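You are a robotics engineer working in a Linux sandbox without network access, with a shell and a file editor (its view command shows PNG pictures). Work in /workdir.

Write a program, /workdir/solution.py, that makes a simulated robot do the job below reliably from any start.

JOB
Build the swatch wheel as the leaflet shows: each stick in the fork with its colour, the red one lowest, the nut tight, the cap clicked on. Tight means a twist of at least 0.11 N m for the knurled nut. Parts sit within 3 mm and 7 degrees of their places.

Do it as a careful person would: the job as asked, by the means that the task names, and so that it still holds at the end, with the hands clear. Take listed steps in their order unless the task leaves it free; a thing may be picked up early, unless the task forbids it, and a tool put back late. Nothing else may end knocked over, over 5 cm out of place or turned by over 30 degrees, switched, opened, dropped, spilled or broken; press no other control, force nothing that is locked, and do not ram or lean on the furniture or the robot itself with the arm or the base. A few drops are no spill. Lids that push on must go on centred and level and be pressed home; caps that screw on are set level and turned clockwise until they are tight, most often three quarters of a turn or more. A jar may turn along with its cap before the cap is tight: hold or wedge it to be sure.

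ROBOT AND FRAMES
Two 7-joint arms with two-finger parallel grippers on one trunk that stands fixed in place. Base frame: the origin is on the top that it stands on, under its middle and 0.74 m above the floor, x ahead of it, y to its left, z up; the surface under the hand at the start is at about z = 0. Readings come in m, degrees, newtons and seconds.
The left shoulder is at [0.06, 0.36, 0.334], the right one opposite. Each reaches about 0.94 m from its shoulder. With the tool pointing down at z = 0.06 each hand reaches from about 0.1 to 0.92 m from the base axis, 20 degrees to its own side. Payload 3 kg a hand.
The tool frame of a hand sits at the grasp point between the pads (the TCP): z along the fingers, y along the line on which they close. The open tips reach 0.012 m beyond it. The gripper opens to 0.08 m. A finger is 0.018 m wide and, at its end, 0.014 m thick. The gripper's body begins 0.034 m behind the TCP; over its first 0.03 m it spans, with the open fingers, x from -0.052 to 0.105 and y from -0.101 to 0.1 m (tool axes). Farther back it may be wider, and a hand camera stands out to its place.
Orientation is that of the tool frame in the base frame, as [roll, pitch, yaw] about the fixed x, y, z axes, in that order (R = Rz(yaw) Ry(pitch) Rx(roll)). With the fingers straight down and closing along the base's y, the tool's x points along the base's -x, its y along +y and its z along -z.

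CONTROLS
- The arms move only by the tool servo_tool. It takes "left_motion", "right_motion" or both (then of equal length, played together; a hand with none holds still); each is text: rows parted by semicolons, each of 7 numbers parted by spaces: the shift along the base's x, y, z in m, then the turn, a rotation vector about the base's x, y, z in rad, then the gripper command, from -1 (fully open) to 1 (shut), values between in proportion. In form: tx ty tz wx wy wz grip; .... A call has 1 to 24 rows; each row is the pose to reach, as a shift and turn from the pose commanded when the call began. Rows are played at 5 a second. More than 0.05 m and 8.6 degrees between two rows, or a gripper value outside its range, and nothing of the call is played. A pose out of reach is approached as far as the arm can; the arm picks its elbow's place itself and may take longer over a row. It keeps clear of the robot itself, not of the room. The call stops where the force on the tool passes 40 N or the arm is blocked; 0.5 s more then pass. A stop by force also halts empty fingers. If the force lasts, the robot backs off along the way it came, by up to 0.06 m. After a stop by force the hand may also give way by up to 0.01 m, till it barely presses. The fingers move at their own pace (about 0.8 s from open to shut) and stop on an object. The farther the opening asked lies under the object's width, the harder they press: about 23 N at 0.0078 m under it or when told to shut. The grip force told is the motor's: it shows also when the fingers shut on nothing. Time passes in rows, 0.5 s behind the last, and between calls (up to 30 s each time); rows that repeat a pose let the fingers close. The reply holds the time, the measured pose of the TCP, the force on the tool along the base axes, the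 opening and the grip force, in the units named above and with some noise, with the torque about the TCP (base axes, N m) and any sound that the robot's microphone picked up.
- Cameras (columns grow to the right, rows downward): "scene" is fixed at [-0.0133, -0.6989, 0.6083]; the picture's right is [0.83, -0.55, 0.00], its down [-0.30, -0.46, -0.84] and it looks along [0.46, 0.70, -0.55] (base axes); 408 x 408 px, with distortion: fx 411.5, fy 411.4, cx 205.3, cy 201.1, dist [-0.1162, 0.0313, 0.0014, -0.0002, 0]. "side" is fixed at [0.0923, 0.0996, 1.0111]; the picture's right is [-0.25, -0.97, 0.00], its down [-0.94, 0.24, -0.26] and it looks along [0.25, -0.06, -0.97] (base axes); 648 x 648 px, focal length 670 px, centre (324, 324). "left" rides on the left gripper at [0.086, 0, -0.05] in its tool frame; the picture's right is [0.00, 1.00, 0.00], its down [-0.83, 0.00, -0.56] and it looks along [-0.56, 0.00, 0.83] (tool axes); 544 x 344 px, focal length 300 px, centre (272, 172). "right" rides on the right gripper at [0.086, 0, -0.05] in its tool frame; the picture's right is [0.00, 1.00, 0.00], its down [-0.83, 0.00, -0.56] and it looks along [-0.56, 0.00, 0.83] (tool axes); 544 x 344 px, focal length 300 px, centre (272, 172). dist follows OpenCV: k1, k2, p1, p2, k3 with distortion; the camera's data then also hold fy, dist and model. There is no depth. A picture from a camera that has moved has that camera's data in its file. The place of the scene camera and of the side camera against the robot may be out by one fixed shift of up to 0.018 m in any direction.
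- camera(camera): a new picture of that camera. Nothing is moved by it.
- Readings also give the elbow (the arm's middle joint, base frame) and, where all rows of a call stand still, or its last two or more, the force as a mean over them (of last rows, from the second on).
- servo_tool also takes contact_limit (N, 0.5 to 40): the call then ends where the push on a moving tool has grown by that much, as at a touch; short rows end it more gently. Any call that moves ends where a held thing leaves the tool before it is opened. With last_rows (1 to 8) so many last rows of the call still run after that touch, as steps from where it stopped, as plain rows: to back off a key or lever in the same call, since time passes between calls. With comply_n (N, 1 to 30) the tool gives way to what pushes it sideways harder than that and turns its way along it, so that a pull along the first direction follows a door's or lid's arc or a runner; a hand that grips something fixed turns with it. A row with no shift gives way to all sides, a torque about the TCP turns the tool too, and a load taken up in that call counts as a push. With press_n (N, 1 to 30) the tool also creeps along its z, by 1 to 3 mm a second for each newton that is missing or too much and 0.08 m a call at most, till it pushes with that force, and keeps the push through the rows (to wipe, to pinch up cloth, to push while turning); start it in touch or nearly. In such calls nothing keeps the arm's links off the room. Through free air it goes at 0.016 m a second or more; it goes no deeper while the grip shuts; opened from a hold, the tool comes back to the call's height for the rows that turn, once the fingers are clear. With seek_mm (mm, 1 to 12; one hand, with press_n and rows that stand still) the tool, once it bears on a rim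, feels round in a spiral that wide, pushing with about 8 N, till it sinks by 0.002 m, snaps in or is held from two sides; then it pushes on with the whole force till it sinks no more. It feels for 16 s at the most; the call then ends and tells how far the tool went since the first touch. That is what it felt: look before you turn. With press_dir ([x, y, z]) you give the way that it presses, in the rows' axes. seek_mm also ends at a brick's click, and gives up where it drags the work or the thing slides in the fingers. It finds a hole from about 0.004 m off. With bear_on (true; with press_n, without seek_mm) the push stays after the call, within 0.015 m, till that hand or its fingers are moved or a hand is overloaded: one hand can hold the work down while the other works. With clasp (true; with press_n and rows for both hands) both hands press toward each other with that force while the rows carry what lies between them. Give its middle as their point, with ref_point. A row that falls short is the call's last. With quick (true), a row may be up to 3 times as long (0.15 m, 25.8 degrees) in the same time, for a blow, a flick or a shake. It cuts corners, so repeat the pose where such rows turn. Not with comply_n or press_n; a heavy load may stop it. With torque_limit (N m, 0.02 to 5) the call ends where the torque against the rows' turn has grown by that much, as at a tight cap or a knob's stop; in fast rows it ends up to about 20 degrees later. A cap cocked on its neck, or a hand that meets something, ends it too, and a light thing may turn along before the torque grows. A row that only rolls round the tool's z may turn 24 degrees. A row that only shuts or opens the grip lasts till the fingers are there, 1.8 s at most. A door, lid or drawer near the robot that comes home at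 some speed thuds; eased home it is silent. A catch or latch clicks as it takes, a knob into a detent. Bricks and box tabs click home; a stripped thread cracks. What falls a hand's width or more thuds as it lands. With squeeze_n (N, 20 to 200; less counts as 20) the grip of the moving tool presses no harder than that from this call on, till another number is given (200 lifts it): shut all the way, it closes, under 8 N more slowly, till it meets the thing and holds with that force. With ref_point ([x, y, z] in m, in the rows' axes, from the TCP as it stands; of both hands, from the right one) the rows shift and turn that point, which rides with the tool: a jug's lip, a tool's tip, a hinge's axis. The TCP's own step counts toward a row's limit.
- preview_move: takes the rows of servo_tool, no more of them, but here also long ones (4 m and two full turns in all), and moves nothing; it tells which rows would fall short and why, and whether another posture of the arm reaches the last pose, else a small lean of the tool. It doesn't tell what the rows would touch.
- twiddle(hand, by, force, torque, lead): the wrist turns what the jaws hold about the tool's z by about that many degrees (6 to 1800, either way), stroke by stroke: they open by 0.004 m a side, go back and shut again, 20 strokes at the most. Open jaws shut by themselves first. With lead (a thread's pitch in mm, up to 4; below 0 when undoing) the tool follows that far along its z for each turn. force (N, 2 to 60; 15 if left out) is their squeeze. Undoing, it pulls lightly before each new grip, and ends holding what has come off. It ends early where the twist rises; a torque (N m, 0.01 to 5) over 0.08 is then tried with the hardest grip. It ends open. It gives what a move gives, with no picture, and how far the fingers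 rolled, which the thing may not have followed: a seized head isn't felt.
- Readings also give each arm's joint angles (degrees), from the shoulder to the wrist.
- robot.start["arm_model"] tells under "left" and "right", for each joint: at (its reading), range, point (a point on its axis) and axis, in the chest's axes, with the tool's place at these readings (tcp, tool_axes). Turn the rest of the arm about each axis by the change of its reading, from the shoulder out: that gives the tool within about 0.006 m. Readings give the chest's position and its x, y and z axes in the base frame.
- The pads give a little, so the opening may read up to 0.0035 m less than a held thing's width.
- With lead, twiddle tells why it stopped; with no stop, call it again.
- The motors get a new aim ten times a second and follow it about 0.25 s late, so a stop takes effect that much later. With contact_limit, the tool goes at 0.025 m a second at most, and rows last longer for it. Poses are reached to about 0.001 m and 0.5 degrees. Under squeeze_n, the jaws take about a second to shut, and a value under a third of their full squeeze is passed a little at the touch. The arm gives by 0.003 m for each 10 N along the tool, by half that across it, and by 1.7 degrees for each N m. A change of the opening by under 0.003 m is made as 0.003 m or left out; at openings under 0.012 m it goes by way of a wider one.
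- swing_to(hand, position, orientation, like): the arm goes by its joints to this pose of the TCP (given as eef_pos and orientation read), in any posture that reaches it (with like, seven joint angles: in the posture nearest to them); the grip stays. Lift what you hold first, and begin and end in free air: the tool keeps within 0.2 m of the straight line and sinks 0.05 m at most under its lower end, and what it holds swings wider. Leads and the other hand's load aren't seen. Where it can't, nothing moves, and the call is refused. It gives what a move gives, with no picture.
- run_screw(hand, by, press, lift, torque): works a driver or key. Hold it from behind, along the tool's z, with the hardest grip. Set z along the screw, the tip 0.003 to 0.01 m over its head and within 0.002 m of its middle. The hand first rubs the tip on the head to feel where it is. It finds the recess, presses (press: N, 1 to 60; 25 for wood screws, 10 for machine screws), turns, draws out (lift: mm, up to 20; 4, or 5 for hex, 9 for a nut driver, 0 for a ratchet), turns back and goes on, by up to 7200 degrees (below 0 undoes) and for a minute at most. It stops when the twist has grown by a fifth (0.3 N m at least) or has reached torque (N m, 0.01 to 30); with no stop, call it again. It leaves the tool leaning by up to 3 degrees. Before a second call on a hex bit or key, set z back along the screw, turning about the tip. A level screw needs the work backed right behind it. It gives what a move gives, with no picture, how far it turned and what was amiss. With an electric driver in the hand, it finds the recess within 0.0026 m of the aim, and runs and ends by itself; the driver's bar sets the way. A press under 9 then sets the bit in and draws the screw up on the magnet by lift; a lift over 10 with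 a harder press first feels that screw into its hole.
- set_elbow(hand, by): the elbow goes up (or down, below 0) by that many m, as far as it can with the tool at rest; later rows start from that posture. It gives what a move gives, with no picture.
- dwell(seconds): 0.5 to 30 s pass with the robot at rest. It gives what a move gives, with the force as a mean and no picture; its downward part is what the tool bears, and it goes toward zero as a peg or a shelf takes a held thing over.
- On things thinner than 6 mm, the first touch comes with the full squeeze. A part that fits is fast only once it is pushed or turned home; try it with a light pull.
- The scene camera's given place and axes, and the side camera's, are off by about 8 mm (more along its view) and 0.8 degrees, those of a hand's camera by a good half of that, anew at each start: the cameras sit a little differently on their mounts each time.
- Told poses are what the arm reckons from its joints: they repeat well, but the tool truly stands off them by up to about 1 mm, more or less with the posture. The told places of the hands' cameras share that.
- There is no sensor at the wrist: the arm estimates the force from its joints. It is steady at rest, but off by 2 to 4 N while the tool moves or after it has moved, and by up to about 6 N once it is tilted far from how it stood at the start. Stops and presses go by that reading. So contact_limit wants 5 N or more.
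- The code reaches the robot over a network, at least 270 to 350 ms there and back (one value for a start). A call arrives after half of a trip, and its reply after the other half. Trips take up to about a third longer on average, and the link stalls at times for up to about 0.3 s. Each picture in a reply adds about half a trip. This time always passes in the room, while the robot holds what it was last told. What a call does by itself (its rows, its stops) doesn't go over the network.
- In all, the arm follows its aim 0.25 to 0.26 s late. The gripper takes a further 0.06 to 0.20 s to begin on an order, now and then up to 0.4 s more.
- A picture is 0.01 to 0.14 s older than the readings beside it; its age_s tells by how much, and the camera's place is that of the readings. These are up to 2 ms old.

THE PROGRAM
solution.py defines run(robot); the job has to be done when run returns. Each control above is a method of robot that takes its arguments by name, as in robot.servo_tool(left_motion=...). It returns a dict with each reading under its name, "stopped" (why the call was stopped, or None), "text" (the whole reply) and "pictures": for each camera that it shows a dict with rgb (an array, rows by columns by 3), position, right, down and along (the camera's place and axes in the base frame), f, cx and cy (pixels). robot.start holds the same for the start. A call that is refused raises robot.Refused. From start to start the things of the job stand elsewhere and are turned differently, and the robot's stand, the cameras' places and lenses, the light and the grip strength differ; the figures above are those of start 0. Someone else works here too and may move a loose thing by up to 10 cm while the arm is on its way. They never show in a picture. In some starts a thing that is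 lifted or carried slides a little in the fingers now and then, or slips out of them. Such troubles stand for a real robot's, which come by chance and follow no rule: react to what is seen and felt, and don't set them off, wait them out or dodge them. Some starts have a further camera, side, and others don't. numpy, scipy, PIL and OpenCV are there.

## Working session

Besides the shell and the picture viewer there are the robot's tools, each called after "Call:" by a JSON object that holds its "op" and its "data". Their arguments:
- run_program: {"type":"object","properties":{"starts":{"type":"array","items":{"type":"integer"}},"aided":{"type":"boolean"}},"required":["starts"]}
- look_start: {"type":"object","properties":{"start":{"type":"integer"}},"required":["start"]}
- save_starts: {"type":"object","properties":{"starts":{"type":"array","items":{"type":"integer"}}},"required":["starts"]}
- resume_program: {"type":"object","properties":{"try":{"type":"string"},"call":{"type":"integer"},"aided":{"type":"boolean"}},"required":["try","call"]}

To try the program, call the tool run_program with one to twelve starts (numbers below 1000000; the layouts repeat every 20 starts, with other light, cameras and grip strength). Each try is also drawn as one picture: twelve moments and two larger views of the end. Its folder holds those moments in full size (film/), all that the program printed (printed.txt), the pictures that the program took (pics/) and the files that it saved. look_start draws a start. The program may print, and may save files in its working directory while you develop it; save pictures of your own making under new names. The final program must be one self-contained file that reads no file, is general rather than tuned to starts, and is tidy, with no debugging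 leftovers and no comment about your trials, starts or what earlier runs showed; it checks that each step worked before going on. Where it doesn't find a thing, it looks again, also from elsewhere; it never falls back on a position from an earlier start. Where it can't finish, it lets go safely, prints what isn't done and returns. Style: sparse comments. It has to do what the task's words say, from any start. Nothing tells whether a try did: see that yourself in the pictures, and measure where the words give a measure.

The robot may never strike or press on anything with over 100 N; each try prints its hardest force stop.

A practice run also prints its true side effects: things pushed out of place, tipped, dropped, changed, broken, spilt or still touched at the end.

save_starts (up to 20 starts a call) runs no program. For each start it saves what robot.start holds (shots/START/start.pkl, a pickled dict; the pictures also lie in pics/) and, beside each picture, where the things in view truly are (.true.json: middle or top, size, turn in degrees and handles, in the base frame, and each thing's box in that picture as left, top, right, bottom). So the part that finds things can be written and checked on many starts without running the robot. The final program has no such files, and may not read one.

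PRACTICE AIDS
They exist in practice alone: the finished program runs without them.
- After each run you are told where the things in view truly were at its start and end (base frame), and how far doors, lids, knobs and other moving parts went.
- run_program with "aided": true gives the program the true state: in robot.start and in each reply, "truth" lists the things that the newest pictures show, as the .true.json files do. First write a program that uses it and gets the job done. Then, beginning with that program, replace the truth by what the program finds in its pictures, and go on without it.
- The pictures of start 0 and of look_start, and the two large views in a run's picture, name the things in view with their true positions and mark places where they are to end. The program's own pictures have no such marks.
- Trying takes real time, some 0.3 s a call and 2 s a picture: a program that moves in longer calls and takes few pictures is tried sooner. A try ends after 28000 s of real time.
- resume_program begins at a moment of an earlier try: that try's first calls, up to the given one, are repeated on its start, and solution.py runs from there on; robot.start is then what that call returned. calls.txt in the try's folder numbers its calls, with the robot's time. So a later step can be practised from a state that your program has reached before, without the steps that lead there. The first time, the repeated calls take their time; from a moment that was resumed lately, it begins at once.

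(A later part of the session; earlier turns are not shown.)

View /workdir/view/a.png

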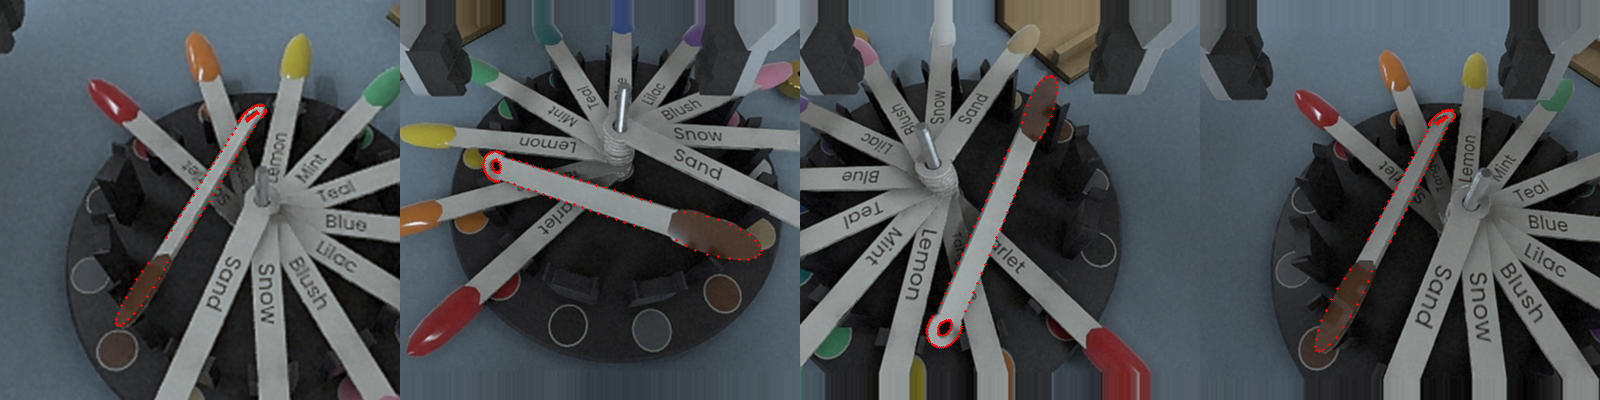

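```bash
cd /workdir; ls; ls src dev | head -150; wc -l src/*
```

```text
__pycache__
dev
pics
runs
shots
solution.py
src
start0
view
dev:
ba1.pkl
ba1.py
build.sh
collect.py
data.py
dr.py
drops062.pkl
ed.py
endcheck.py
final_v11.py
final_v8.py
final_v9.py
geo.py
held.pkl
lib0.py
lib1.py
lint.py
mk.sh
mont.py
n1.py
n10.py
n2.py
n3.py
n4.py
n5.py
n6.py
n7.py
n8.py
n9.py
nuts.pkl
off.py
pm.py
replay.py
showlog.py
sk.sh
soak.py
src_v1
src_v10
src_v11
src_v2
src_v3
src_v4
src_v5
src_v6
src_v7
src_v8
src_v9
summ.py
t1.py
t10.py
t11.py
t12.py
t13.py
t14.py
t15.py
t16.py
t17.py
t18.py
t19.py
t2.py
t20.py
t21.py
t22.py
t23.py
t3.py
t30.py
t31.py
t32.py
t33.py
t34.py
t35.py
t36.py
t37.py
t38.py
t39.py
t4.py
t40.py
t41.py
t42.py
t43.py
t44.py
t45.py
t46.py
t47.py
t48.py
t49.py
t5.py
t50.py
t51.py
t52.py
t53.py
t54.py
t55.py
t56.py
t57.py
t58.py
t59.py
t6.py
t60.py
t61.py
t62.py
t7.py
t70.py
t71.py
t72.py
t73.py
t74.py
t75.py
t8.py
t9.py
tail.py
thr.py
votes.pkl
world.pkl
x1.py
x10.py
x11.py
x12.py
x13.py
x14.py
x2.py
x3.py
x4.py
x5.py
x6.py
x7.py
x8.py
x9.py

src:
1_head.py
2_view.py
3_things.py
4_strays.py
5_arm.py
6_look.py
7_plan.py
8_job.py
   114 src/1_head.py
   180 src/2_view.py
   372 src/3_things.py
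   173 src/4_strays.py
   399 src/5_arm.py
   351 src/6_look.py
   324 src/7_plan.py
   381 src/8_job.py
  2294 total
```

```bash
cd /workdir; cat src/1_head.py src/2_view.py
```

```text
"""Builds the swatch wheel: collar, thirteen sticks, washer, nut and cap."""
import itertools
from collections import Counter, namedtuple
from functools import partial

import cv2
import numpy as np
from scipy.ndimage import gaussian_filter
from scipy.optimize import least_squares, linear_sum_assignment
from scipy.spatial.transform import Rotation

# Lengths are in m and angles in degrees. Poses are 4 x 4 matrices in the robot's base frame.
COLOURS = {
    'red': (.82, .20, .21), 'orange': (1.05, .58, .26), 'yellow': (1.01, .91, .27),
    'green': (.37, .77, .55), 'teal': (.19, .57, .61), 'blue': (.28, .46, .90),
    'purple': (.60, .39, .87), 'pink': (1.0, .61, .79), 'white': (1.0, 1.04, 1.06),
    'beige': (.89, .78, .61), 'brown': (.46, .32, .26), 'grey': (.46, .49, .54),
    'black': (.19, .19, .20)}
ORDER = list(COLOURS)
PARTS = ['collar'] + ORDER + ['washer', 'nut', 'cap']
TABLE_TINT = np.array([0.84, 1.02, 1.17])

PLATE_TOP, PLATE_R, DOT_CIRCLE, DOT_R = 0.0122, 0.0901, 0.078, 0.0088
PIN_TOP, FORK_R, FORK_STEP = 0.0793, 0.065, 360 / 13
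STICK_T, STICK_W, RING_R, HOLE_R, TIP_END = 0.002, 0.0111, 0.007, 0.00315, 0.119
STICK_MIDDLE = (0.055, 0, 0)
TABLE_LEVEL, RACK_LEVEL, FIRST_LEVEL, RAILS = 0.001, 0.017, 0.025, (0.014, 0.075)
PROFILES = {  # (radius, z) from the bottom up
    'collar': [(0.009, 0.0005), (0.009, 0.012)], 'washer': [(0.013, 0.0004), (0.013, 0.008)],
    'nut': [(0.0125, 0.0038), (0.0125, 0.012)], 'cap': [(0.0077, 0.0002), (0.0077, 0.0147), (0.004, 0.02)]}
RADIUS = {kind: profile[0][0] for kind, profile in PROFILES.items()}
HEIGHT = {kind: profile[-1][1] for kind, profile in PROFILES.items()}
HOME_LEVEL = {'collar': 0.012, 'washer': 0.0495, 'nut': 0.059, 'cap': 0.0723}
LET_GO_LEVEL = {'collar': 0.034, 'washer': 0.0505, 'nut': 0.0629, 'cap': 0.0723}
DOWN_LEVEL = {'collar': 0.015, 'washer': 0.056, 'nut': 0.0655, 'cap': 0.0757}  # any higher, it is stuck on the pin
BLOB_LEVEL = 0.009  # about the height at which a loose part shows
PITCH, STROKE = 0.0008, 140
TIGHT = 0.17  # N m: what the job asks, and a margin for the arm's own error
LEAFLET_W, LEAFLET_DEPTH, LEAFLET_H = 0.43, 0.14, 0.28
FINGER_TIP, EMPTY = 0.012, 0.0004


def shift(x=0.0, y=0.0, z=0.0):
    T = np.eye(4)
    T[:3, 3] = x, y, z
    return T


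def spin(vector):
    T = np.eye(4)
    T[:3, :3] = cv2.Rodrigues(np.asarray(vector, float))[0]
    return T


def turn(axis, degrees):
    return spin(np.eye(3)['xyz'.index(axis)] * np.radians(degrees))


def placed(point, yaw=0.0):
    return shift(*point) @ turn('z', yaw)


def pointing_down(lean=0.0):
    """Tool axes with the camera toward -x; a positive lean tips the hand toward +x."""
    return turn('y', 180 + lean)


def nudged(T, step):
    return T @ shift(*step[:3]) @ spin(step[3:6])


def rotvec(T):
    return Rotation.from_matrix(T[:3, :3]).as_rotvec()


def yaw_of(T):
    return np.degrees(np.arctan2(T[1, 0], T[0, 0]))


def apply(T, points):
    return np.asarray(points, float) @ T[:3, :3].T + T[:3, 3]


def lowest(T, points):
    return apply(T, points)[:, 2].min()


def length(v):
    return np.linalg.norm(v, axis=-1)


def apart(A, B):
    return float(length(A[:2, 3] - B[:2, 3]))


def wrap(degrees):
    return (degrees + 180) % 360 - 180


def grid(*axes):
    return np.array(list(itertools.product(*axes)), float)


def title(name):
    return name + ' stick' if name in COLOURS else name


inv = np.linalg.inv


class Trouble(Exception):
    """A step did not work out; it may be tried again."""


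class View:
    """A picture of a hand camera, with the tool's pose at that moment."""

    def __init__(self, picture, arm):
        self.arm, self.tool, self.width = arm, arm.pose.copy(), arm.width
        self.rgb = np.asarray(picture['rgb'], np.float32)
        self.focal = np.array([picture['f'], picture.get('fy') or picture['f']], float)
        self.centre = np.array([picture['cx'], picture['cy']], float) - 0.5
        self.cover = np.full(self.rgb.shape[:2], -1, np.float32)  # how high the known things in each pixel stand
        self.dist = np.array(picture['dist'] if picture.get('dist') is not None else np.zeros(5), float)

    @property
    def camera(self):
        return self.tool @ self.arm.mount

    @property
    def eye(self):
        return self.camera[:3, 3]

    def eye_in(self, T):
        return apply(inv(T), self.eye)

    def at_level(self, point, z):
        """The point of that level which shows in the same pixel."""
        return self.eye + (point - self.eye) * (self.eye[2] - z) / (self.eye[2] - point[2])

    def project(self, points):
        P = apply(inv(self.camera), points)
        xy = np.clip(P[..., :2] / np.maximum(P[..., 2:], 1e-3), -20, 20)
        if self.dist.any():
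            k1, k2, p1, p2, k3 = self.dist
            r2 = np.minimum((xy ** 2).sum(-1, keepdims=True), 1.5)
            xy = xy * (1 + r2 * (k1 + r2 * (k2 + r2 * k3)) + 2 * (xy @ [[p2], [p1]])) + r2 * [p2, p1]
        return xy * self.focal + self.centre

    def image(self, blur=0.0):
        """The picture with the camera's colour cast taken out."""
        rgb = self.rgb * self.arm.gains
        return cv2.GaussianBlur(rgb, (0, 0), blur) if blur > 0.3 else rgb

    def open_area(self):
        """1 where the fingers are not in the way."""
        mask = np.ones(self.rgb.shape[:2], np.float32)
        w = self.width / 2
        for side in (-1, 1):
            corners = np.vstack([grid((-0.0105, 0.0105), (w - 0.0005, w + 0.016), [0.013]),
                                 grid((-0.012, 0.012), (w - 0.0005, w + 0.034), [-0.035])])
            uv = self.project(apply(self.tool, corners * [1, side, 1]))
            hull = cv2.convexHull(uv.round().astype(np.int32))
            cv2.fillConvexPoly(mask, hull, 0)
            cv2.polylines(mask, [hull], True, 0, self.arm.finger_margin)
        mask[:3] = mask[-3:] = mask[:, :3] = mask[:, -3:] = 0
        return mask

    def colours(self, points, blur=0.0):
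        """The colours at these points, and whether they are in sight."""
        uv = self.project(points)
        return sample(self.image(blur), uv), self.shows(points, uv)

    def shows(self, points, uv):
        return (sample(self.open_area(), uv) > 0.5) & (points[..., 2] > sample(self.cover, uv) - 0.003)

    def plan(self, z, cell):
        """The picture laid out on the level z: its points, their colours and which are in sight."""
        axis = self.camera[:3, 2]
        height = self.eye[2] - z
        middle = self.eye[:2] + axis[:2] * height / max(-axis[2], 0.5)
        low = np.maximum(middle - 1.4 * height, (-0.15, -0.72))
        high = np.minimum(middle + 1.4 * height, (0.85, 0.82))
        x, y = np.meshgrid(np.arange(low[0], high[0], cell), np.arange(low[1], high[1], cell), indexing='ij')
        points = np.stack([x, y, np.full_like(x, z)], -1)
        return (points,) + self.colours(points, 0.4 * cell * self.focal[0] / height)


def sample(image, uv):
    flat = uv.reshape(-1, 2).astype(np.float32)
    rows = np.zeros((len(flat) // 1024 + 1, 1024, 2), np.float32)
    rows.reshape(-1, 2)[:len(flat)] = flat
    values = cv2.remap(image, rows, None, cv2.INTER_LINEAR).reshape(-1, *image.shape[2:])
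    return values[:len(flat)].reshape(uv.shape[:-1] + image.shape[2:])


# An outline is an array of rows: a point, the edge's direction (anticlockwise as seen), and a
# sign that is 1 where the inside is lighter, -1 where it is darker and 0 where either may be.
def circle(radius, z, sign=0, count=40, centre=(0, 0)):
    a = (np.arange(count) + 0.5) * 2 * np.pi / count
    c, s, zero = np.cos(a), np.sin(a), np.zeros(count)
    return np.c_[centre[0] + radius * c, centre[1] + radius * s, zero + z, -s, c, zero, zero + sign]


def rim(radius, low, high, eye, sign=0, count=40, bore=False):
    """The edge of a flat disc, or of a bore in it, as it shows against what lies behind."""
    rows = circle(radius, high, sign, count)
    facing = ((eye - rows[:, :3])[:, :2] * rows[:, :2]).sum(1) > 0
    rows[facing != bore, 2] = low
    return rows


def silhouette(profile, eye, count=80):
    """The outline of a convex turned body, given by (radius, z) pairs."""
    P = np.vstack([circle(r, z, count=48)[:, :3] for r, z in profile])
    back = eye / length(eye)
    u = np.cross((0.3, 0.5, 0.01), back)
    flat = (P - eye) @ np.c_[u, np.cross(back, u)] / ((eye - P) @ back)[:, None]
    hull = cv2.convexHull((flat * 1e3).astype(np.float32), returnPoints=False)[:, 0]
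    steps, spans = (np.roll(a[hull], -1, 0) - a[hull] for a in (P, flat))
    run = np.r_[0, np.cumsum(length(spans))]
    at = (np.arange(count) + 0.5) * run[-1] / count
    i = np.searchsorted(run, at) - 1
    part = ((at - run[i]) / (run[i + 1] - run[i]))[:, None]
    return np.c_[P[hull][i] + part * steps[i], steps[i] / length(steps[i])[:, None], np.zeros(count)]


def image_edges(view, T, outline):
    """Pixels and outward unit normals of an outline in the picture."""
    uv = view.project(apply(T, outline[:, :3]))
    along = view.project(apply(T, outline[:, :3] + 1e-4 * outline[:, 3:6])) - uv
    return uv, along[:, ::-1] * [-1, 1] / np.maximum(length(along), 1e-9)[:, None]


def contrast(step, sign):
    """A step of colour as one number. Without a sign, hue counts for more than shade."""
    light = step.mean(-1)
    return np.where(sign == 0, np.hypot(0.6 * light, 1.4 * length(step - light[..., None])), sign * light)


def outline_scores(view, outline, poses, blur=0.8):
    """How well the picture shows the outline at each of these poses, from 0 to 1."""
    image, clear = view.image(blur), view.open_area()
    normal = image_edges(view, poses[len(poses) // 2], outline)[1] * (0.6 + blur)
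    poses = np.asarray(poses)
    uv = view.project(np.einsum('nij,mj->nmi', poses[:, :3, :3], outline[:, :3]) + poses[:, None, :3, 3])
    step = np.log((sample(image, uv - normal) + 25) / (sample(image, uv + normal) + 25))
    return (np.tanh(contrast(step, outline[:, 6]) / 0.2) * sample(clear, uv)).mean(1)


def find_edges(view, T, outline, reach):
    """The rows of an outline that are in sight, their normals, the edge's place along these, and how clear it is."""
    uv, normal = image_edges(view, T, outline)
    seen = view.shows(apply(T, outline[:, :3]), uv)
    outline, uv, normal, image = outline[seen], uv[seen], normal[seen], view.image(0.6)
    steps = np.arange(-reach - 1, reach + 1.1, 0.5)
    spots = uv[:, None] + steps[:, None] * normal[:, None]
    beside = normal[:, None, ::-1] * [0.8, -0.8]
    profile = sum(sample(image, spots + k * beside) for k in (-1, 0, 1)) / 3
    slope = contrast(profile[:, :-2] - profile[:, 2:], outline[:, 6:])
    left, mid, right = slope[:, :-2], slope[:, 1:-1], slope[:, 2:]
    peaks = np.where((mid >= left) & (mid > right), mid, 0)
    best = (peaks * np.exp(-(steps[2:-2] / reach) ** 2)).argmax(1)
    left, mid, right, peak = (a[np.arange(len(best)), best] for a in (left, mid, right, peaks))
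    offset = steps[2:-2][best] + 0.25 * np.clip((right - left) / np.maximum(2 * mid - left - right, 1e-6), -1, 1)
    dimness = np.clip(120 / (profile.mean((1, 2)) + 20), 1, 1.6)
    return outline, normal, (uv * normal).sum(1) + offset, np.clip((peak * dimness - 1.5) / 6, 0, 1)


def fit_outline(views, outline_from, start, spread, reaches=(4, 3, 2, 1.5)):
    """Fits a pose to the pictures' edges, in ever narrower searches (pixels).

    outline_from takes the eye in the thing's frame. Gives the pose and the share of the outline in sight that was met.
    """
    def misses(x):
        T, glow = nudged(start, x * scale), x[6] * scale[6]
        return np.concatenate([(view.project(apply(T, outline[:, :3])) * normal).sum(1) + outline[:, 6] * glow - target
                               for view, (outline, normal, target, _) in zip(views, edges)])

    scale, x = np.r_[spread[:3], np.radians(spread[3:]), 0.3], np.zeros(7)
    for reach in reaches:
        pose = nudged(start, x * scale)
        edges = [find_edges(view, pose, outline_from(view.eye_in(pose)), reach) for view in views]
        trust, tolerance = np.concatenate([e[3] for e in edges]), max(0.35, 0.2 * reach)
        if len(trust) < 8:
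            return pose, 0.0
        for _ in range(4):
            miss = misses(x)
            J = np.array([misses(x + 1e-3 * e) - miss for e in np.eye(7)]).T / 1e-3
            weight = trust / (1 + (miss / tolerance) ** 2) / (2 * tolerance) ** 2
            x = x - np.linalg.solve(J.T @ (J * weight[:, None]) + np.eye(7), J.T @ (weight * miss) + x)
    return nudged(start, x * scale), float((trust * (abs(misses(x)) < 0.9)).mean())
```

```bash
cd /workdir; cat src/3_things.py
```

```text
def fork_yaw(k):
    return -k * FORK_STEP


def seat(k):
    """The place of stick k in the base's frame, whose x points at the red fork."""
    return placed((0, 0, FIRST_LEVEL + k * STICK_T), fork_yaw(k))


DOTS = np.array([apply(turn('z', fork_yaw(k)), (DOT_CIRCLE, 0, PLATE_TOP)) for k in range(13)])


def behind_stick(points, eye, stick, half_width=0.009):
    P, e = apply(inv(stick), points), apply(inv(stick), eye)
    hit = P + (e - P) * (P[:, 2] / (P[:, 2] - e[2]))[:, None]
    return (P[:, 2] < 0) & (abs(hit[:, 1]) < half_width) & (hit[:, 0] > -0.01) & (hit[:, 0] < TIP_END)


def behind_forks(points, eye):
    heights = np.arange(0.0, 0.05, 0.002)
    P = points[:, None] + (eye - points)[:, None] * (heights[:, None] / (eye - points)[:, None, 2:])
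    steps = -np.degrees(np.arctan2(P[..., 1], P[..., 0])) / FORK_STEP
    radius = length(P[..., :2])
    return ((abs(radius - FORK_R) < 0.0042) & (abs(steps - steps.round()) < 0.35) &
            (P[..., 2] < FIRST_LEVEL + 0.0105 + steps.round() % 13 * STICK_T)).any(1)


def base_outline(eye, sticks=()):
    """In the base's frame, less what the forks and these sticks hide."""
    rows = np.vstack([rim(PLATE_R, 0.0006, 0.01, eye, -1, 160)] +
                     [circle(DOT_R, PLATE_TOP, 1, 28, dot[:2]) for dot in DOTS])
    hidden = behind_forks(rows[:, :3], eye)
    for stick in sticks:
        hidden |= behind_stick(rows[:, :3], eye, stick)
    return rows[~hidden]


def fit_base(view, guess, sticks=(), loose=False):
    """The base's pose from its rim and dots. With loose, the camera's place is in doubt too."""
    spread = (0.01, 0.01, 0.01, 0.7, 0.7, 4) if loose else (0.005, 0.005, 0.001, 0.03, 0.03, 3)
    return fit_outline([view], partial(base_outline, sticks=sticks), guess, spread, (8, 5, 3, 2, 1.5))


def find_base_near(view, guess, sticks=(), loose=False, reach=0.024):
    """First its place, by the rim alone, then its turn."""
    eye = view.eye_in(guess)
    for span in (reach, reach / 8):
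        poses = [shift(*step) @ guess for step in grid(*[np.linspace(-span, span, 41)] * 2, [0])]
        blur = max(1, span / 25 * view.focal[0] / length(eye))
        guess = poses[outline_scores(view, rim(PLATE_R, 0.0006, 0.01, eye, -1, 160), poses, blur).argmax()]
    fits = [fit_base(view, guess @ turn('z', yaw), sticks, loose) for yaw in (0, -3, 3, -6, 6, -9, 9)]
    return max(fits, key=lambda f: f[1] - 0.003 * abs(wrap(yaw_of(f[0]) - yaw_of(guess))))


def disc_mean(image, outer, inner=0.0, weights=None):
    n = int(np.ceil(outer))
    r = np.hypot(*np.mgrid[-n:n + 1, -n:n + 1])
    kernel = ((r <= outer) & (r >= inner)).astype(np.float32)
    kernel /= kernel.sum()
    if weights is None:
        return cv2.filter2D(image, -1, kernel)
    return cv2.filter2D(image * weights, -1, kernel) / np.maximum(cv2.filter2D(weights, -1, kernel), 0.02)


def peaks_of(score, floor, radius, most):
    score, found = score.copy(), []
    while len(found) < most and score.max() > floor:
        i, j = np.unravel_index(score.argmax(), score.shape)
        found.append((i, j))
        cv2.circle(score, (int(j), int(i)), int(radius), float(floor) - 1, -1)
    return found


def find_base(view):
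    """The base anywhere in the picture: a dark plate with the ring of coloured dots."""
    cell = 0.003
    points, rgb, seen = view.plan(PLATE_TOP, cell)
    light, seen = np.log(rgb.mean(-1) + 10), seen.astype(np.float32)
    score = (disc_mean(light, 0.11 / cell, 0.094 / cell, seen) - disc_mean(light, 0.086 / cell, 0, seen))
    score *= disc_mean(seen, 0.088 / cell) > 0.6
    wanted = np.log(np.array(list(COLOURS.values())) + 0.05)
    wanted -= wanted.mean(0)
    spots, yaws = DOTS * [1.03, 1.03, 1], range(0, 360, 3)
    rings = np.array([apply(turn('z', yaw), spots) for yaw in yaws])
    best = 0.5, None
    for i, j in peaks_of(score, 0.15, 0.08 / cell, 3):
        middle = points[i, j] * [1, 1, 0]
        centres = middle + grid(*[np.arange(-0.015, 0.016, 0.003)] * 2, [0])
        colours, shown = view.colours(centres[:, None, None] + rings, 1.0)
        shown &= [~behind_forks(spots, view.eye_in(placed(middle, yaw))) for yaw in yaws]
        got = np.log(colours + 10)
        got = (got - (got * shown[..., None]).sum(2, keepdims=True) /
               np.maximum(shown.sum(2), 1)[..., None, None]) * shown[..., None]
        match = (got * wanted).sum((2, 3)) / np.sqrt((got ** 2).sum((2, 3)) * (wanted ** 2).sum() + 1e-6)
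        c, a = np.unravel_index(match.argmax(), match.shape)
        if match[c, a] > best[0]:
            best = match[c, a], placed(centres[c], yaws[a])
    if best[1] is None:
        return None
    base, share = fit_base(view, best[1], loose=True)
    return base if share > 0.6 else None


def stick_outline(eye):
    """In the stick's frame: the origin is in the hole, x runs toward the coloured tip."""
    if eye[2] < 0:
        return stick_outline(eye * (1, -1, -1)) * (1, -1, -1, 1, -1, -1, 1)
    half = STICK_T / 2 - 0.0002
    ring = rim(RING_R, -half, half, eye, 1, 44)
    rows = [ring[ring[:, 0] < 0.003], rim(HOLE_R, -half, half, eye, -1, 24, bore=True)]
    for side in (-1, 1):
        z = -half if side * eye[1] > STICK_W / 2 else half
        rows.append(grid(np.arange(0.008, 0.08, 0.004), [side * STICK_W / 2], [z], [-side], [0], [0], [1]))
    oval = circle(1.0, 0.001, 0, 28)
    oval[:, :2] = oval[:, :2] * [0.019, 0.0072] + [TIP_END - 0.019, 0]
    oval[:, 4] *= 0.0072 / 0.019
    return np.vstack(rows + [oval[oval[:, 0] > 0.088]])


def ring_outline(eye):
    """The ring end of a stick in the hand, whose shadow may make it darker than what lies below."""
    rows = stick_outline(eye)
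    return rows[rows[:, 0] < 0.03] * [1, 1, 1, 1, 1, 1, 0]


def tip_colour(view, stick):
    """The tip's colour against the shaft's white, or None where it is out of sight."""
    tip, seen = view.colours(apply(stick, grid(np.arange(0.092, 0.111, 0.002), (-0.002, 0, 0.002), [0.002])))
    shaft, shown = view.colours(apply(stick, grid(np.arange(0.01, 0.08, 0.002), (-0.002, 0, 0.002), [0.001])))
    if seen.mean() < 0.5 or shown.mean() < 0.3:
        return None
    return np.median(tip[seen], 0) / np.percentile(shaft[shown], 65, axis=0)


def shows_its_back(view, stick):
    """Whether the shaft is blank where the name would be."""
    along, across = np.arange(0.014, 0.076, 0.0005), np.arange(-0.002, 0.0021, 0.001)
    rgb, seen = view.colours(apply(stick, grid(along, across, [0.001])), 0.7)
    light = np.log(rgb.mean(-1) + 10).reshape(len(along), -1)
    marks = cv2.morphologyEx(light, cv2.MORPH_BLACKHAT, np.ones((21, 1)))
    dbg('lettering', np.percentile(marks, 94), seen.all())
    return seen.all() and np.percentile(marks, 94) < 0.035


def colour_gaps(colour):
    step = np.log((colour + 0.15) / (np.array(list(COLOURS.values())) + 0.15))
    return length(step - 0.4 * step.mean(1, keepdims=True))


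def find_ridges(view):
    """Long white strips in the picture: a point of each, on the racks' level, and its heading."""
    cell = 0.0015
    points, rgb, seen = view.plan(RACK_LEVEL, cell)
    white = np.log(rgb.min(-1) + 20).astype(np.float32)
    white = np.where(seen, white, np.median(white[seen]))
    u, v = np.mgrid[-26:27, -26:27] * cell
    score, angle = np.zeros_like(white), np.zeros_like(white)
    for yaw in range(0, 180, 6):
        c, s = np.cos(np.radians(yaw)), np.sin(np.radians(yaw))
        band = np.clip((0.004 - abs(v * c - u * s)) / cell, 0, 1) * (abs(u * c + v * s) < 0.036)
        mean = cv2.filter2D(white, -1, (band / band.sum()).astype(np.float32))
        flanks = [cv2.warpAffine(mean, np.array([[1, 0, d * c], [0, 1, -d * s]]), mean.shape[::-1],
                                 borderMode=cv2.BORDER_REPLICATE) for d in (-0.011 / cell, 0.011 / cell)]
        ridge = mean - np.maximum(*flanks)
        angle[ridge > score] = yaw
        score = np.maximum(score, ridge)
    return [(points[i, j], angle[i, j]) for i, j in peaks_of(score * seen, 0.06, 0.015 / cell, 70)]


def find_sticks(view):
    """The sticks in the racks: (pose, tip colour)."""
    slides = [turn('z', a) @ shift(x) for x in np.arange(-0.08, -0.005, 0.001) for a in (-2, 0, 2)]
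    found = []
    for point, heading in find_ridges(view):
        if any(behind_stick(view.at_level(point, -0.01)[None], view.eye, T, 0.005)[0] for T, _ in found):
            continue
        trials = []
        for yaw in (heading, heading + 180):
            poses = placed(point, yaw) @ slides
            scores = outline_scores(view, stick_outline(view.eye_in(poses[-2])), poses)
            trials.append((scores.max(), poses[scores.argmax()]))
        best, guess = max(trials, key=lambda t: t[0])
        if best > 0.3:
            stick, share = fit_outline([view], stick_outline, guess, (0.003, 0.003, 0.0007, 0.3, 0.5, 3), (3, 3, 2, 1.5))
            colour = tip_colour(view, stick)
            if share > 0.78 and colour is not None:
                found.append((stick, colour))
    return found


def unrolled(stick):
    return placed(stick[:3, 3], yaw_of(stick)) @ spin((0, -np.arcsin(stick[2, 0]), 0))


def is_flat(stick):
    return abs(stick[2, 1]) < 0.15


def part_outline(kind, eye, bore=True):
    """In the part's frame: the origin is in the middle of its underside, z runs along its bore."""
    rows, (radius, height) = [silhouette(PROFILES[kind], eye)], PROFILES[kind][-1]
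    if kind != 'cap' and eye[2] > height + 0.3 * length(eye):
        top = circle(radius - 0.0001, height, count=48)
        rows.append(top[((eye - top[:, :3])[:, :2] * top[:, :2]).sum(1) > 0.002 * radius])
        if bore:
            rows.append(circle(0.0027, height - (0 if kind == 'nut' else 0.0006), -1, 24))
    return np.vstack(rows)


def middle_of(name, T):
    return apply(T, STICK_MIDDLE if name in COLOURS else (0, 0, HEIGHT[name] / 2))


def points_of(name):
    """Points round a thing, in its own frame."""
    if name in COLOURS:
        return grid(np.linspace(-RING_R, TIP_END, 12), (-0.006, 0.006), [-STICK_T / 2])
    return np.vstack([circle(radius, z, count=12)[:, :3] for radius, z in PROFILES[name]])


def lying(kind, point, yaw):
    """The pose of a part on its side, with its top toward yaw."""
    return placed((point[0], point[1], RADIUS[kind]), yaw) @ turn('y', 90) @ shift(z=-HEIGHT[kind] / 2)


def is_upright(T):
    return T[2, 2] > 0.8


def at_rest(name, T):
    """How a thing will lie once it is let go at T, just over the top."""
    if name in COLOURS:
        return placed((*T[:2, 3], TABLE_LEVEL), yaw_of(T))
    if is_upright(T):
        return shift(*T[:2, 3])
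    return lying(name, middle_of(name, T), np.degrees(np.arctan2(T[1, 2], T[0, 2])))


def plainly_resting(name, T):
    """T made exact, where the thing lies flat on the top or in a rack; else None."""
    if name in PROFILES:
        is_down = lowest(T, points_of(name)) < PROFILES[name][0][1] + 0.003
        return at_rest(name, T) if is_down and not 0.2 < abs(T[2, 2]) < 0.98 and T[2, 2] > -0.5 else None
    for level, slack in ((TABLE_LEVEL, 0.003), (RACK_LEVEL, 0.0015)):
        if is_flat(T) and abs(apply(T, [(0, 0, 0), (0.1, 0, 0)])[:, 2] - level).max() < slack:
            return placed((*T[:2, 3], level), yaw_of(T))
    return None


def find_blobs(view):
    """Small things alone on the top: their places, and the logarithm of their colour against it."""
    cell = 0.0015
    points, rgb, seen = view.plan(BLOB_LEVEL, cell)
    log = np.log(rgb + 5)
    soft = cv2.GaussianBlur(log, (0, 0), 1.2)
    ring = np.array([np.roll(soft, (round(i), round(j)), (0, 1)) for i, j in circle(0.022 / cell, 0, count=12)[:, :2]])
    around = np.median(ring, 0)
    uneven = np.sort(length(ring - around), 0)[7]
    tint = around - np.log(TABLE_TINT)
    step = disc_mean(log, 0.007 / cell) - around
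    light = step.mean(-1)
    score = length(step - light[..., None]) + 0.3 * abs(light)
    score *= ((uneven < 0.3) & (tint.std(-1) < 0.075) & (tint.mean(-1) > np.median(log[seen]) - 0.75) &
              (disc_mean(seen.astype(np.float32), 0.013 / cell) > 0.99))
    return [(points[i, j], step[i, j]) for i, j in peaks_of(score, 0.08, 0.02 / cell, 25)]


def looks_like(kind, step):
    """Whether a part may have this colour, given as a logarithm against that of the top."""
    red, yellow, light = step[..., 0] - step[..., 1], step[..., 1] - step[..., 2], step.mean(-1)
    brass = (red > 0.2) & (yellow > 0.3)
    pale = (abs(red - 0.17) < 0.13) & (abs(yellow - 0.31) < 0.29) & ~brass
    return {'collar': pale & ((light > 0) | (yellow < 0.25)), 'washer': (red > 0.3) & (abs(yellow) < 0.17),
            'nut': brass | (pale & (light > 0)), 'cap': (red < -0.1) & (yellow > 0.1) & (light < -0.1)}[kind]


def stances_of(kind, point, level=0.0):
    """How a part may rest under this point, on that level."""
    on_its_side = [lying(kind, point, yaw) for yaw in range(0, 360, 10 if kind == 'cap' else 20)]
    return shift(z=level) @ ([shift(*point[:2])] + on_its_side)


def locate_part(view, kind, stances, reach=0.006):
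    """Fits a part near the best of these poses on the top: (quality, pose), the best first."""
    pixel = length(view.eye - stances[0][:3, 3]) / view.focal[0]
    offsets = grid(*[np.arange(-reach, reach + 0.001, 0.0012)] * 2, [0])
    trials, fits = [], []
    for stance in stances:
        poses = np.repeat(stance[None], len(offsets), 0)
        poses[:, :3, 3] += offsets
        scores = outline_scores(view, part_outline(kind, view.eye_in(stance)), poses, max(0.8, 0.0005 / pixel))
        trials.append((scores.max() + upright_bonus(kind, stance), poses[scores.argmax()]))
    for _, guess in sorted(trials, key=lambda t: -t[0]):
        if len(fits) < 3 and all(guess[:3, 2] @ T[:3, 2] < 0.8 for _, T in fits):
            spread = (0.002, 0.002, 0.0003, 0.1, 0.1, 0.1) if is_upright(guess) else (0.0003, 0.002, 0.002, 8, 0.2, 0.1)
            reaches = np.maximum(np.array([0.0015, 0.001, 0.0007, 0]) / pixel, 1.5)
            T, share = fit_outline([view], partial(part_outline, kind), guess, spread, reaches)
            fits.append(((share + outline_scores(view, part_outline(kind, view.eye_in(T)), [T])[0]) / 2, T))
    return sorted(fits, key=lambda f: -f[0] - upright_bonus(kind, f[1]))


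def shows_its_boss(view, nut):
    """Whether the nut's upper face has the step that belongs on its underside."""
    rings = [circle(radius, HEIGHT['nut'])[:, :3] for radius in np.arange(0.0045, 0.0101, 0.0005)]
    light = np.log(view.colours(apply(nut, rings), 0.7)[0].mean(-1) + 10)
    dbg('boss', np.median(abs(light - np.linspace(light[0], light[-1], len(light))).max(0)))
    return np.median(abs(light - np.linspace(light[0], light[-1], len(light))).max(0)) > 0.07


def upright_bonus(kind, T):
    return 0.1 * (kind != 'cap' and is_upright(T))


def find_parts(view, is_free):
    """Small parts in the picture, where is_free(point) holds: (quality, pose, kind)."""
    found = []
    for point, step in find_blobs(view):
        fits = [locate_part(view, kind, stances_of(kind, point))[0] + (kind,)
                for kind in PROFILES if looks_like(kind, step) and is_free(point)]
        found += sorted(fits, key=lambda f: f[0] + upright_bonus(f[2], f[1]))[-1:]
    return [(quality, T, kind) for quality, T, kind in found if is_free(np.r_[middle_of(kind, T)[:2], BLOB_LEVEL])]


def part_on_pin(view, kind, base):
    """How high a part sits on the pin, and the share of its outline that was met."""
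    outline_from = partial(part_outline, kind, bore=False)
    poses = [base @ shift(z=z) for z in np.arange(HOME_LEVEL[kind] - 0.002, PIN_TOP + 0.002, 0.0005)]
    scores = [outline_scores(view, outline_from(view.eye_in(T)), [T])[0] for T in poses]
    T, share = fit_outline([view], outline_from, poses[np.argmax(scores)], (0.0003, 0.0003, 0.002, 0.1, 0.1, 0.1))
    return (inv(base) @ T)[2, 3], share


def stick_in_fork(view, k, base):
    """Whether stick k lies in its fork. Its ring may still hang on the pin: the washer takes it down."""
    place = base @ seat(k)
    lifts = grid(np.arange(0, 0.04, 0.0015), np.arange(0, 0.016, 0.0015), (-1.4, -0.7, 0, 0.7, 1.4))
    poses = [place @ placed((0, 0, ring), yaw) @ spin((0, (ring - fork) / FORK_R, 0)) for ring, fork, yaw in lifts]
    scores = outline_scores(view, stick_outline(view.eye_in(place)), poses)
    dbg('seated', lifts[scores.argmax()] * [1e3, 1e3, 1], scores[lifts[:, 1] < 0.005].max(), scores.max())
    return scores[lifts[:, 1] < 0.005].max() > max(0.55, scores.max() - 0.05)


def is_seated(stick, k, base):
    """Whether a stick at this pose has its ring on the pin and lies in fork k."""
    ring, shaft = apply(inv(base @ seat(k)) @ stick, [(0, 0, 0), (FORK_R, 0, 0)])
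    return length(ring[:2]) < 0.003 and abs(shaft[1]) < 0.003 and abs(shaft[2]) < 0.004


def find_leaflet(views, base):
    """The middle of the leaflet's lower edge, with x pointing to its back."""
    across, back = np.arange(-0.55, 0.55, 0.004), np.arange(0.08, 0.4, 0.002)
    best = 0.12, None
    for yaw in range(-36, 37):
        frame = placed(base[:3, 3], yaw)
        points = apply(frame, grid(back, across, [0.0])).reshape(len(back), len(across), 3)
        total, count = 0, 1e-3
        for view in views:
            rgb, seen = view.colours(points, 0.8)
            log = np.log(rgb + 10)
            paper = np.clip((log[..., 0] - log[..., 2] + 0.17) / 0.15, -1, 1)
            paper[log[..., 0] - log[..., 2] > 0.25] = -0.5
            total, count = total + paper * seen, count + seen
        paper = (total / count).astype(np.float32)
        band = cv2.blur(paper, (1, 5))
        edge = np.minimum(np.roll(band, -3, 0), -np.roll(band, 3, 0))
        score = cv2.blur(edge, (int(LEAFLET_W / 0.004), 1), borderType=cv2.BORDER_CONSTANT)[5:-5]
        i, j = np.unravel_index(score.argmax(), score.shape)
        if score[i, j] > best[0]:
            best = score[i, j], frame @ shift(back[i + 5], across[j], -base[2, 3])
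    return best[1]
```

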